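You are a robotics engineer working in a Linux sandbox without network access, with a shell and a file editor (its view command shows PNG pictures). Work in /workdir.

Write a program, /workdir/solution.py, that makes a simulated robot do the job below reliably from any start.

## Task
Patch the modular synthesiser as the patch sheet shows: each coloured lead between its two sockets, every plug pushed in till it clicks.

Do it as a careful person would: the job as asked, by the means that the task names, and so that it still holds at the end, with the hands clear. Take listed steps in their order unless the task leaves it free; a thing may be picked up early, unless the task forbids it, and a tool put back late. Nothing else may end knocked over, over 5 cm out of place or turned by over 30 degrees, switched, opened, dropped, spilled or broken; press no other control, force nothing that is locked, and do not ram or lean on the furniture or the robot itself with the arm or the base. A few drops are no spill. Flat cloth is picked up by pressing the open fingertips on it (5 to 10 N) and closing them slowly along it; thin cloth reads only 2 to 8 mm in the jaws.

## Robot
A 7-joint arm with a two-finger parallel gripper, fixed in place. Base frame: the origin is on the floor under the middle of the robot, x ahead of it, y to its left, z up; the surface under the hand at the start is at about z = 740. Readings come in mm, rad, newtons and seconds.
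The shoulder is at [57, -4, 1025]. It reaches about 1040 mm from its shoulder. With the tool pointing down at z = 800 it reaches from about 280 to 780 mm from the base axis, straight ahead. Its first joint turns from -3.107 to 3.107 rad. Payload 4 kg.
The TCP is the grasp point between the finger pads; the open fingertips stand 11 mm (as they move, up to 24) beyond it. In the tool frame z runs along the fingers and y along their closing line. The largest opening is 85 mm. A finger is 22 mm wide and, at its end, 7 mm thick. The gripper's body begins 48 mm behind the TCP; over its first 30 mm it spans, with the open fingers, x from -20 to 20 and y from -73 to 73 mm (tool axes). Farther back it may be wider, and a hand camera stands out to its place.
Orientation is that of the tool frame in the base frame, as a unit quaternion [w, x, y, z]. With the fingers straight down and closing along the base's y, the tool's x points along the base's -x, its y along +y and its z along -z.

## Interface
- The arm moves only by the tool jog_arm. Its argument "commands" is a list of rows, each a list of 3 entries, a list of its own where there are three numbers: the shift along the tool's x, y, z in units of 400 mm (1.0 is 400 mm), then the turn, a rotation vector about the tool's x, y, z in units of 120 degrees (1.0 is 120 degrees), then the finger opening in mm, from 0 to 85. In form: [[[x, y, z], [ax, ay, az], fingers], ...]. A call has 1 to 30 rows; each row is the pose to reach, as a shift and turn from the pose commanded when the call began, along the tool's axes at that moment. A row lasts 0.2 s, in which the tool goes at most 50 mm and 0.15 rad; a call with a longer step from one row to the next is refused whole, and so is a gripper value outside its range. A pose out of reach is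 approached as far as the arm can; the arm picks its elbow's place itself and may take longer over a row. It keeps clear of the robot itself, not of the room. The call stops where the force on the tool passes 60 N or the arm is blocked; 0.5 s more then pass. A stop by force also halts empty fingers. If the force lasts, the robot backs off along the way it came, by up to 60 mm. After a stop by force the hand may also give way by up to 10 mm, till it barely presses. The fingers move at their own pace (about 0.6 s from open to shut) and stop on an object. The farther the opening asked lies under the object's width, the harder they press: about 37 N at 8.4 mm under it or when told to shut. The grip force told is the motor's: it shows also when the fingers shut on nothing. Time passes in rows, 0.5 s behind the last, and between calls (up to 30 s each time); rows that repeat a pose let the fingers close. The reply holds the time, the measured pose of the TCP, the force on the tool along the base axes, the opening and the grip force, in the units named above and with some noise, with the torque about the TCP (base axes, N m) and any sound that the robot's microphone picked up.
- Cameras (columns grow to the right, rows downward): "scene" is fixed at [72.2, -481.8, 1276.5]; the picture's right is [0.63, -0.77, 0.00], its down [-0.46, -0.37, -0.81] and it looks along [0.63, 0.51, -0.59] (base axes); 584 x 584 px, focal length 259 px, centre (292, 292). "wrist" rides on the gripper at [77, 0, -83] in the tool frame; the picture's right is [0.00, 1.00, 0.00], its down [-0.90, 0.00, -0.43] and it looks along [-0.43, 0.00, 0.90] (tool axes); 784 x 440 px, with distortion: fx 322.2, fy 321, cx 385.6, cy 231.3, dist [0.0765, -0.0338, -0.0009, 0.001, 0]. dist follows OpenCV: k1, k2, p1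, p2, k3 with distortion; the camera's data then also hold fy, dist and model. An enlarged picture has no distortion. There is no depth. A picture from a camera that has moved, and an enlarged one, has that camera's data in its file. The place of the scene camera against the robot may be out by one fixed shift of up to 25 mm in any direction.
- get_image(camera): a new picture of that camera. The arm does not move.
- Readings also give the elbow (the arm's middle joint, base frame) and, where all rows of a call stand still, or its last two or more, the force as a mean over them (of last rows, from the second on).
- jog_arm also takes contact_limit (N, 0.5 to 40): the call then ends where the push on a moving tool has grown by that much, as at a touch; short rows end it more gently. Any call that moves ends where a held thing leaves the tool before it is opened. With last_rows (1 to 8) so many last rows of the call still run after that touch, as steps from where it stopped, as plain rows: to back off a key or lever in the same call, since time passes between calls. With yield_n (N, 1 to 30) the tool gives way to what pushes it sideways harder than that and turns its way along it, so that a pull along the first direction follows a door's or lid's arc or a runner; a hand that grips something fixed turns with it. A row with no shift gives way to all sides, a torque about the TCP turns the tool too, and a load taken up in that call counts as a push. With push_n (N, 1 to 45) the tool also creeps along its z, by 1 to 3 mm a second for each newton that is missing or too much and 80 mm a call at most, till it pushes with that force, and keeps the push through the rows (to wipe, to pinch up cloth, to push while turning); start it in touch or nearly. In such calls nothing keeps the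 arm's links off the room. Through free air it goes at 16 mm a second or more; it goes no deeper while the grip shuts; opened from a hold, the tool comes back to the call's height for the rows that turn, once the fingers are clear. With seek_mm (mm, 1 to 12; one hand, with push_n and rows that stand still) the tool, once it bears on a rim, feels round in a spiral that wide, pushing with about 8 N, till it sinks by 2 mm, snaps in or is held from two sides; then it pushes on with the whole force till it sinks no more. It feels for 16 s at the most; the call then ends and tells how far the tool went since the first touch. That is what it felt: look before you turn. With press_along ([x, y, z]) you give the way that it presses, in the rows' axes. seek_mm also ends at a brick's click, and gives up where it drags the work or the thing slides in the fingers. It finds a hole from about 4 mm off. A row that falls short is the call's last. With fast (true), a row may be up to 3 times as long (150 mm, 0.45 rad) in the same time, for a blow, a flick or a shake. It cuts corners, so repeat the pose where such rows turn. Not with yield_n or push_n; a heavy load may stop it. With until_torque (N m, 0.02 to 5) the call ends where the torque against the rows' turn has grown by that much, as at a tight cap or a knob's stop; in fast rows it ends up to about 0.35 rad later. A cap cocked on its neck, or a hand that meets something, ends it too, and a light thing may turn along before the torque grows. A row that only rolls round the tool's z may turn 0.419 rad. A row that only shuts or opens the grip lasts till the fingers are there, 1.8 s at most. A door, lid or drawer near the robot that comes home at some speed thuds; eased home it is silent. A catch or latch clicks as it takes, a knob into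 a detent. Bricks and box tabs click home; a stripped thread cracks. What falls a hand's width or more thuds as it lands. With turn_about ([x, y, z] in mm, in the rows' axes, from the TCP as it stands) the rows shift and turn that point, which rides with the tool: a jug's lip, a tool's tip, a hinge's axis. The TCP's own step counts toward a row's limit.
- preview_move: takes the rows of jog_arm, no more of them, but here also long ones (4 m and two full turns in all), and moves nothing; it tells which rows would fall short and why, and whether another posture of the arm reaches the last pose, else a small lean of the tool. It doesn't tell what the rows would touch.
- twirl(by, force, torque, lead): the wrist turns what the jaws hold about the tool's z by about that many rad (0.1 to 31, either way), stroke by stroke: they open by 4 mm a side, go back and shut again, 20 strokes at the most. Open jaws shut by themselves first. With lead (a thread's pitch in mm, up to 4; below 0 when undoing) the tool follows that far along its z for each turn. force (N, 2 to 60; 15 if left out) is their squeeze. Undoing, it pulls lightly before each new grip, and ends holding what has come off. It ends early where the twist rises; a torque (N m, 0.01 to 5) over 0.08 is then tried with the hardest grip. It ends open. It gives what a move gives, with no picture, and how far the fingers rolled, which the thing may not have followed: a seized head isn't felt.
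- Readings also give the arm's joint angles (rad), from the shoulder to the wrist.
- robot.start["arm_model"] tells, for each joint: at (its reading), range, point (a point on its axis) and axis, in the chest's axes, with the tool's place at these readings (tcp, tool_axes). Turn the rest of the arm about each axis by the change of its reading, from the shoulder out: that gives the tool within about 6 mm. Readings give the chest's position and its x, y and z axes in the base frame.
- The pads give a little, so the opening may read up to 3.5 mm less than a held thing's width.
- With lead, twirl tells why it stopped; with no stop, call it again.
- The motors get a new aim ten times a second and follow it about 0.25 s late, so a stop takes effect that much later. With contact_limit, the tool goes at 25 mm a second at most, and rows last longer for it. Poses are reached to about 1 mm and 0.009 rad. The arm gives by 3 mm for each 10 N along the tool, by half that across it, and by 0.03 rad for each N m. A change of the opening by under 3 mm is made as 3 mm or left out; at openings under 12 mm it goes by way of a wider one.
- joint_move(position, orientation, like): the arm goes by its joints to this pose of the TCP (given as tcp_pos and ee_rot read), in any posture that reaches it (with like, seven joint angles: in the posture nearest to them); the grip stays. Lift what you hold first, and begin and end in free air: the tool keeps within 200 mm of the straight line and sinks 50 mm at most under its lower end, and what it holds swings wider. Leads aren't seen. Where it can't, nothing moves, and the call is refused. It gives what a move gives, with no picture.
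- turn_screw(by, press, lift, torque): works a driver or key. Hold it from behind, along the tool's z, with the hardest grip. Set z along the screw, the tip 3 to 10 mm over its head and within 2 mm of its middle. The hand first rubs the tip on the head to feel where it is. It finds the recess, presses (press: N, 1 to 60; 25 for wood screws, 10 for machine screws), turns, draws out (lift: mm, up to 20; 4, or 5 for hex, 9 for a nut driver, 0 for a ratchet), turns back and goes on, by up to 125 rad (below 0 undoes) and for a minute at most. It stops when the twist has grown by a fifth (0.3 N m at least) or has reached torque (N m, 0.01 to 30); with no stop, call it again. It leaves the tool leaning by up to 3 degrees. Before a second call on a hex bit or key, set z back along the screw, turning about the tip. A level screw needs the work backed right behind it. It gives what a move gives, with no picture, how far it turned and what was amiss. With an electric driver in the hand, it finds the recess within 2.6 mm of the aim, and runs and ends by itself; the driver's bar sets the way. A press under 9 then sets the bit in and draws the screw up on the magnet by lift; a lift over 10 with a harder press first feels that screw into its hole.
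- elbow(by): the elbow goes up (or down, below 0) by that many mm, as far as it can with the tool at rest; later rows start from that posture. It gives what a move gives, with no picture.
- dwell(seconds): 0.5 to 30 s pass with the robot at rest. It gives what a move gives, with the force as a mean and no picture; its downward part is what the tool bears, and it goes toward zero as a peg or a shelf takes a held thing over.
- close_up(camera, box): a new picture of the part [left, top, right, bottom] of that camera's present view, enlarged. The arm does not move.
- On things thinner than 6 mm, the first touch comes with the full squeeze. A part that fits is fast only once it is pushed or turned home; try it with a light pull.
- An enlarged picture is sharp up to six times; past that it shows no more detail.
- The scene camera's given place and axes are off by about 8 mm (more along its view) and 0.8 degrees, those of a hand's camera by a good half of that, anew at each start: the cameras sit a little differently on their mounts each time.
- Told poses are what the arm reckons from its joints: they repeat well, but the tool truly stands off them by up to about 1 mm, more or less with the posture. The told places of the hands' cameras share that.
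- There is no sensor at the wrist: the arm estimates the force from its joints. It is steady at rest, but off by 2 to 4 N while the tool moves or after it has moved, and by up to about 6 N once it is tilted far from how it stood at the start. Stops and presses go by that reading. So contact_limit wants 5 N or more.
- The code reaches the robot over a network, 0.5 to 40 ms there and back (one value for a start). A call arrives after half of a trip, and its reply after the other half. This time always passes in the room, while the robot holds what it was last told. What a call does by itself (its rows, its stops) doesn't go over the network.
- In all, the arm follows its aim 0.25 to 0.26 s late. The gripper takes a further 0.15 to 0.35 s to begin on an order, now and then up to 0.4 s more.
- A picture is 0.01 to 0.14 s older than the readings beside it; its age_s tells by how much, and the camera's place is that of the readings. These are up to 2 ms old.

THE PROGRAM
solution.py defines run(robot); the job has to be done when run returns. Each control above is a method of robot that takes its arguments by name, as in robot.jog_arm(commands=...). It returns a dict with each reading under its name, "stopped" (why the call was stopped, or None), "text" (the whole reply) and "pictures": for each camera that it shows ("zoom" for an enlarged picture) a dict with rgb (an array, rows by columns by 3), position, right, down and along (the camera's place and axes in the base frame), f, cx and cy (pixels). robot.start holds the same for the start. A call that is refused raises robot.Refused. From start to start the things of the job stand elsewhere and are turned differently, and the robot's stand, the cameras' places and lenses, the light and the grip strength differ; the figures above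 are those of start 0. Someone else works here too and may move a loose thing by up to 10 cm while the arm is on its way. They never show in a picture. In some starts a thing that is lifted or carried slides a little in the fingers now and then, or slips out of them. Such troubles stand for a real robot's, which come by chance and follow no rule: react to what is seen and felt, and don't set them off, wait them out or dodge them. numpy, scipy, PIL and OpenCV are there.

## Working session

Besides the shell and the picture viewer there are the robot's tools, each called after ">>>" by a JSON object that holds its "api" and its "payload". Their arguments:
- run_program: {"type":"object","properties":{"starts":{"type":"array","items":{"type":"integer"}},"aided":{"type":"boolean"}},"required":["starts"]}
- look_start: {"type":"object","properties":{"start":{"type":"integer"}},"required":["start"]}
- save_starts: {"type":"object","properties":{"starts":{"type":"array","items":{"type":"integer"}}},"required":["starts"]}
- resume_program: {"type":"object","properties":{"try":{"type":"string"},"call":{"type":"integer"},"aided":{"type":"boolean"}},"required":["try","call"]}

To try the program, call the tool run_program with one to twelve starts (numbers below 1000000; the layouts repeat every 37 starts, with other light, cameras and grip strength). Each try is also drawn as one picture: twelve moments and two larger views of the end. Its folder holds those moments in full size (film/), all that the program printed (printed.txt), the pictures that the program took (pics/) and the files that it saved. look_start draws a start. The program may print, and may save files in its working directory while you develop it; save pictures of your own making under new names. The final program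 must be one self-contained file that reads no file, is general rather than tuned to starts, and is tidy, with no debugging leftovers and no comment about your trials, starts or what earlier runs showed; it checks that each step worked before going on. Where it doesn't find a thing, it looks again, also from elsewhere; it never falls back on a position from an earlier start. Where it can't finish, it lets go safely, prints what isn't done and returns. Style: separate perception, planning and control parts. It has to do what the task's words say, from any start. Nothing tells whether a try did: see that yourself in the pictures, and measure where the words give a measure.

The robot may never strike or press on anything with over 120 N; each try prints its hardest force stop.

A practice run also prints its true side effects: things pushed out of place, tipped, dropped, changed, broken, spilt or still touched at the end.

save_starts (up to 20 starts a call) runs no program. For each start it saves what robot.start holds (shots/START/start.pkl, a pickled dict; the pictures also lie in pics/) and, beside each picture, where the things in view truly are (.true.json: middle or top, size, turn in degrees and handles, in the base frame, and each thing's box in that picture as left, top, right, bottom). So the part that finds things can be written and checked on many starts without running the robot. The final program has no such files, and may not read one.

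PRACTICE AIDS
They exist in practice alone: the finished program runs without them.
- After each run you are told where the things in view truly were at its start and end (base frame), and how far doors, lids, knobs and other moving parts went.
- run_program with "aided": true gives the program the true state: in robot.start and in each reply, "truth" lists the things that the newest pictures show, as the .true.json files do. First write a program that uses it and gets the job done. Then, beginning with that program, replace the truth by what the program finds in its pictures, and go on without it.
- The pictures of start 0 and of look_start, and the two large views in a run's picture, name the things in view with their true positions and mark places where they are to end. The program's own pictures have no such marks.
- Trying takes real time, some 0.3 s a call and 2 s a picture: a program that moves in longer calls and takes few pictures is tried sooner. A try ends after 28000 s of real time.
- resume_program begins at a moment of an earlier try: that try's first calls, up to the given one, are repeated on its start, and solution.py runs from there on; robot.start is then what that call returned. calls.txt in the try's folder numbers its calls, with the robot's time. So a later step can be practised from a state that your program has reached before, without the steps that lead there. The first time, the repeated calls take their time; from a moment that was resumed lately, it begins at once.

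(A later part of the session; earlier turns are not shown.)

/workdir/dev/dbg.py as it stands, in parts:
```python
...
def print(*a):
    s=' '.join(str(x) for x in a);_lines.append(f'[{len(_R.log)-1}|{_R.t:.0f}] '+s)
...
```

View /tmp/m3.png

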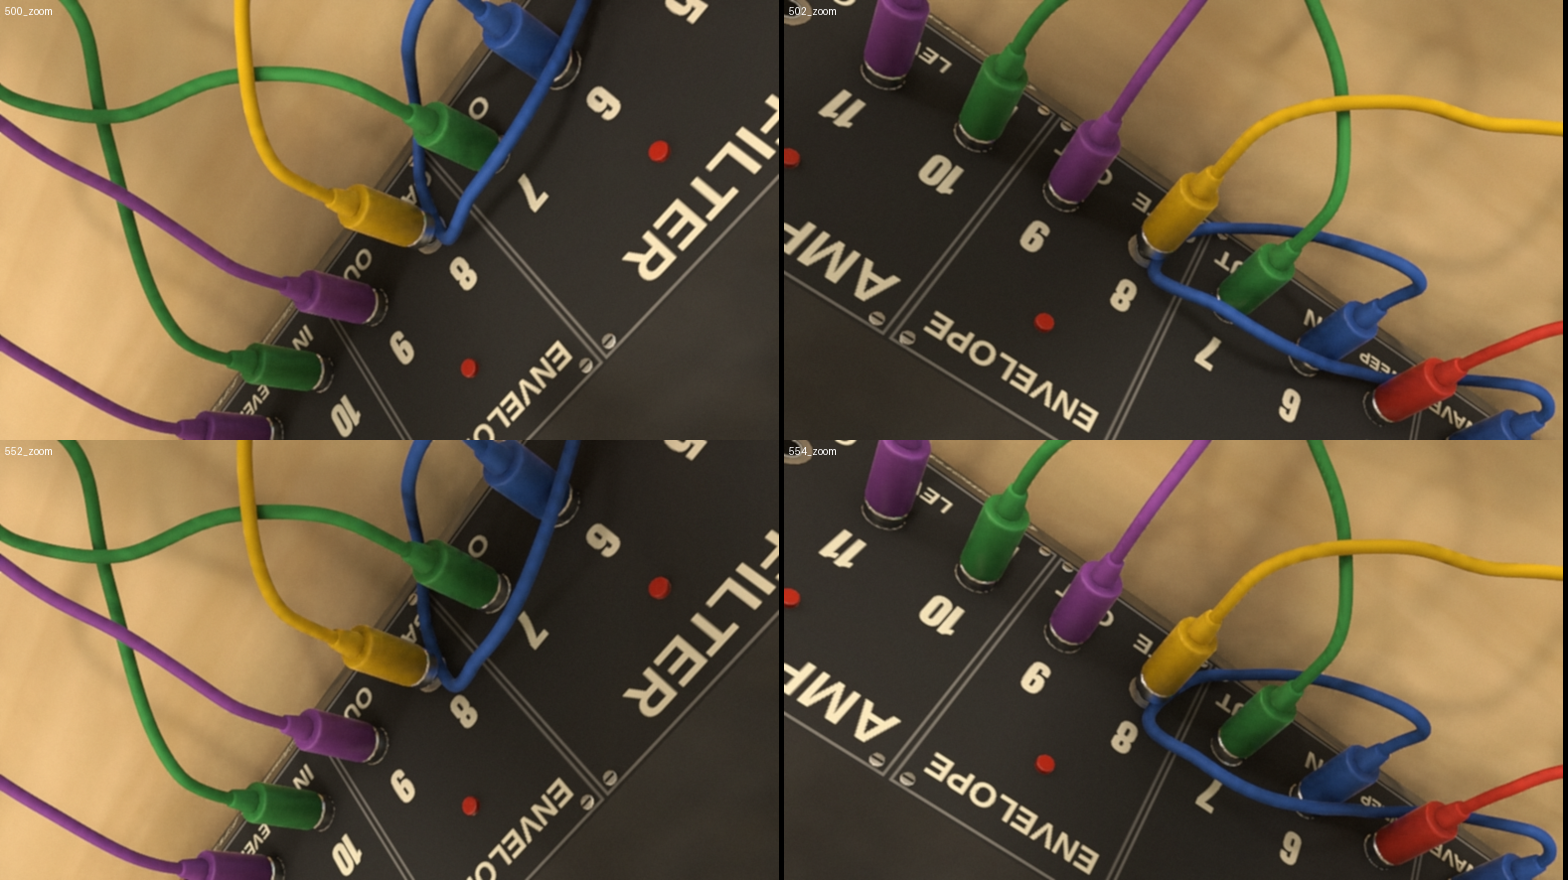

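```bash
cd /workdir; cmp solution.py runs/050_start1024/solution.py && cmp solution.py runs/049_start1001/solution.py && echo identical; python -c "import ast;ast.parse(open('solution.py').read());print('parses')"
```

```text
identical
parses
```

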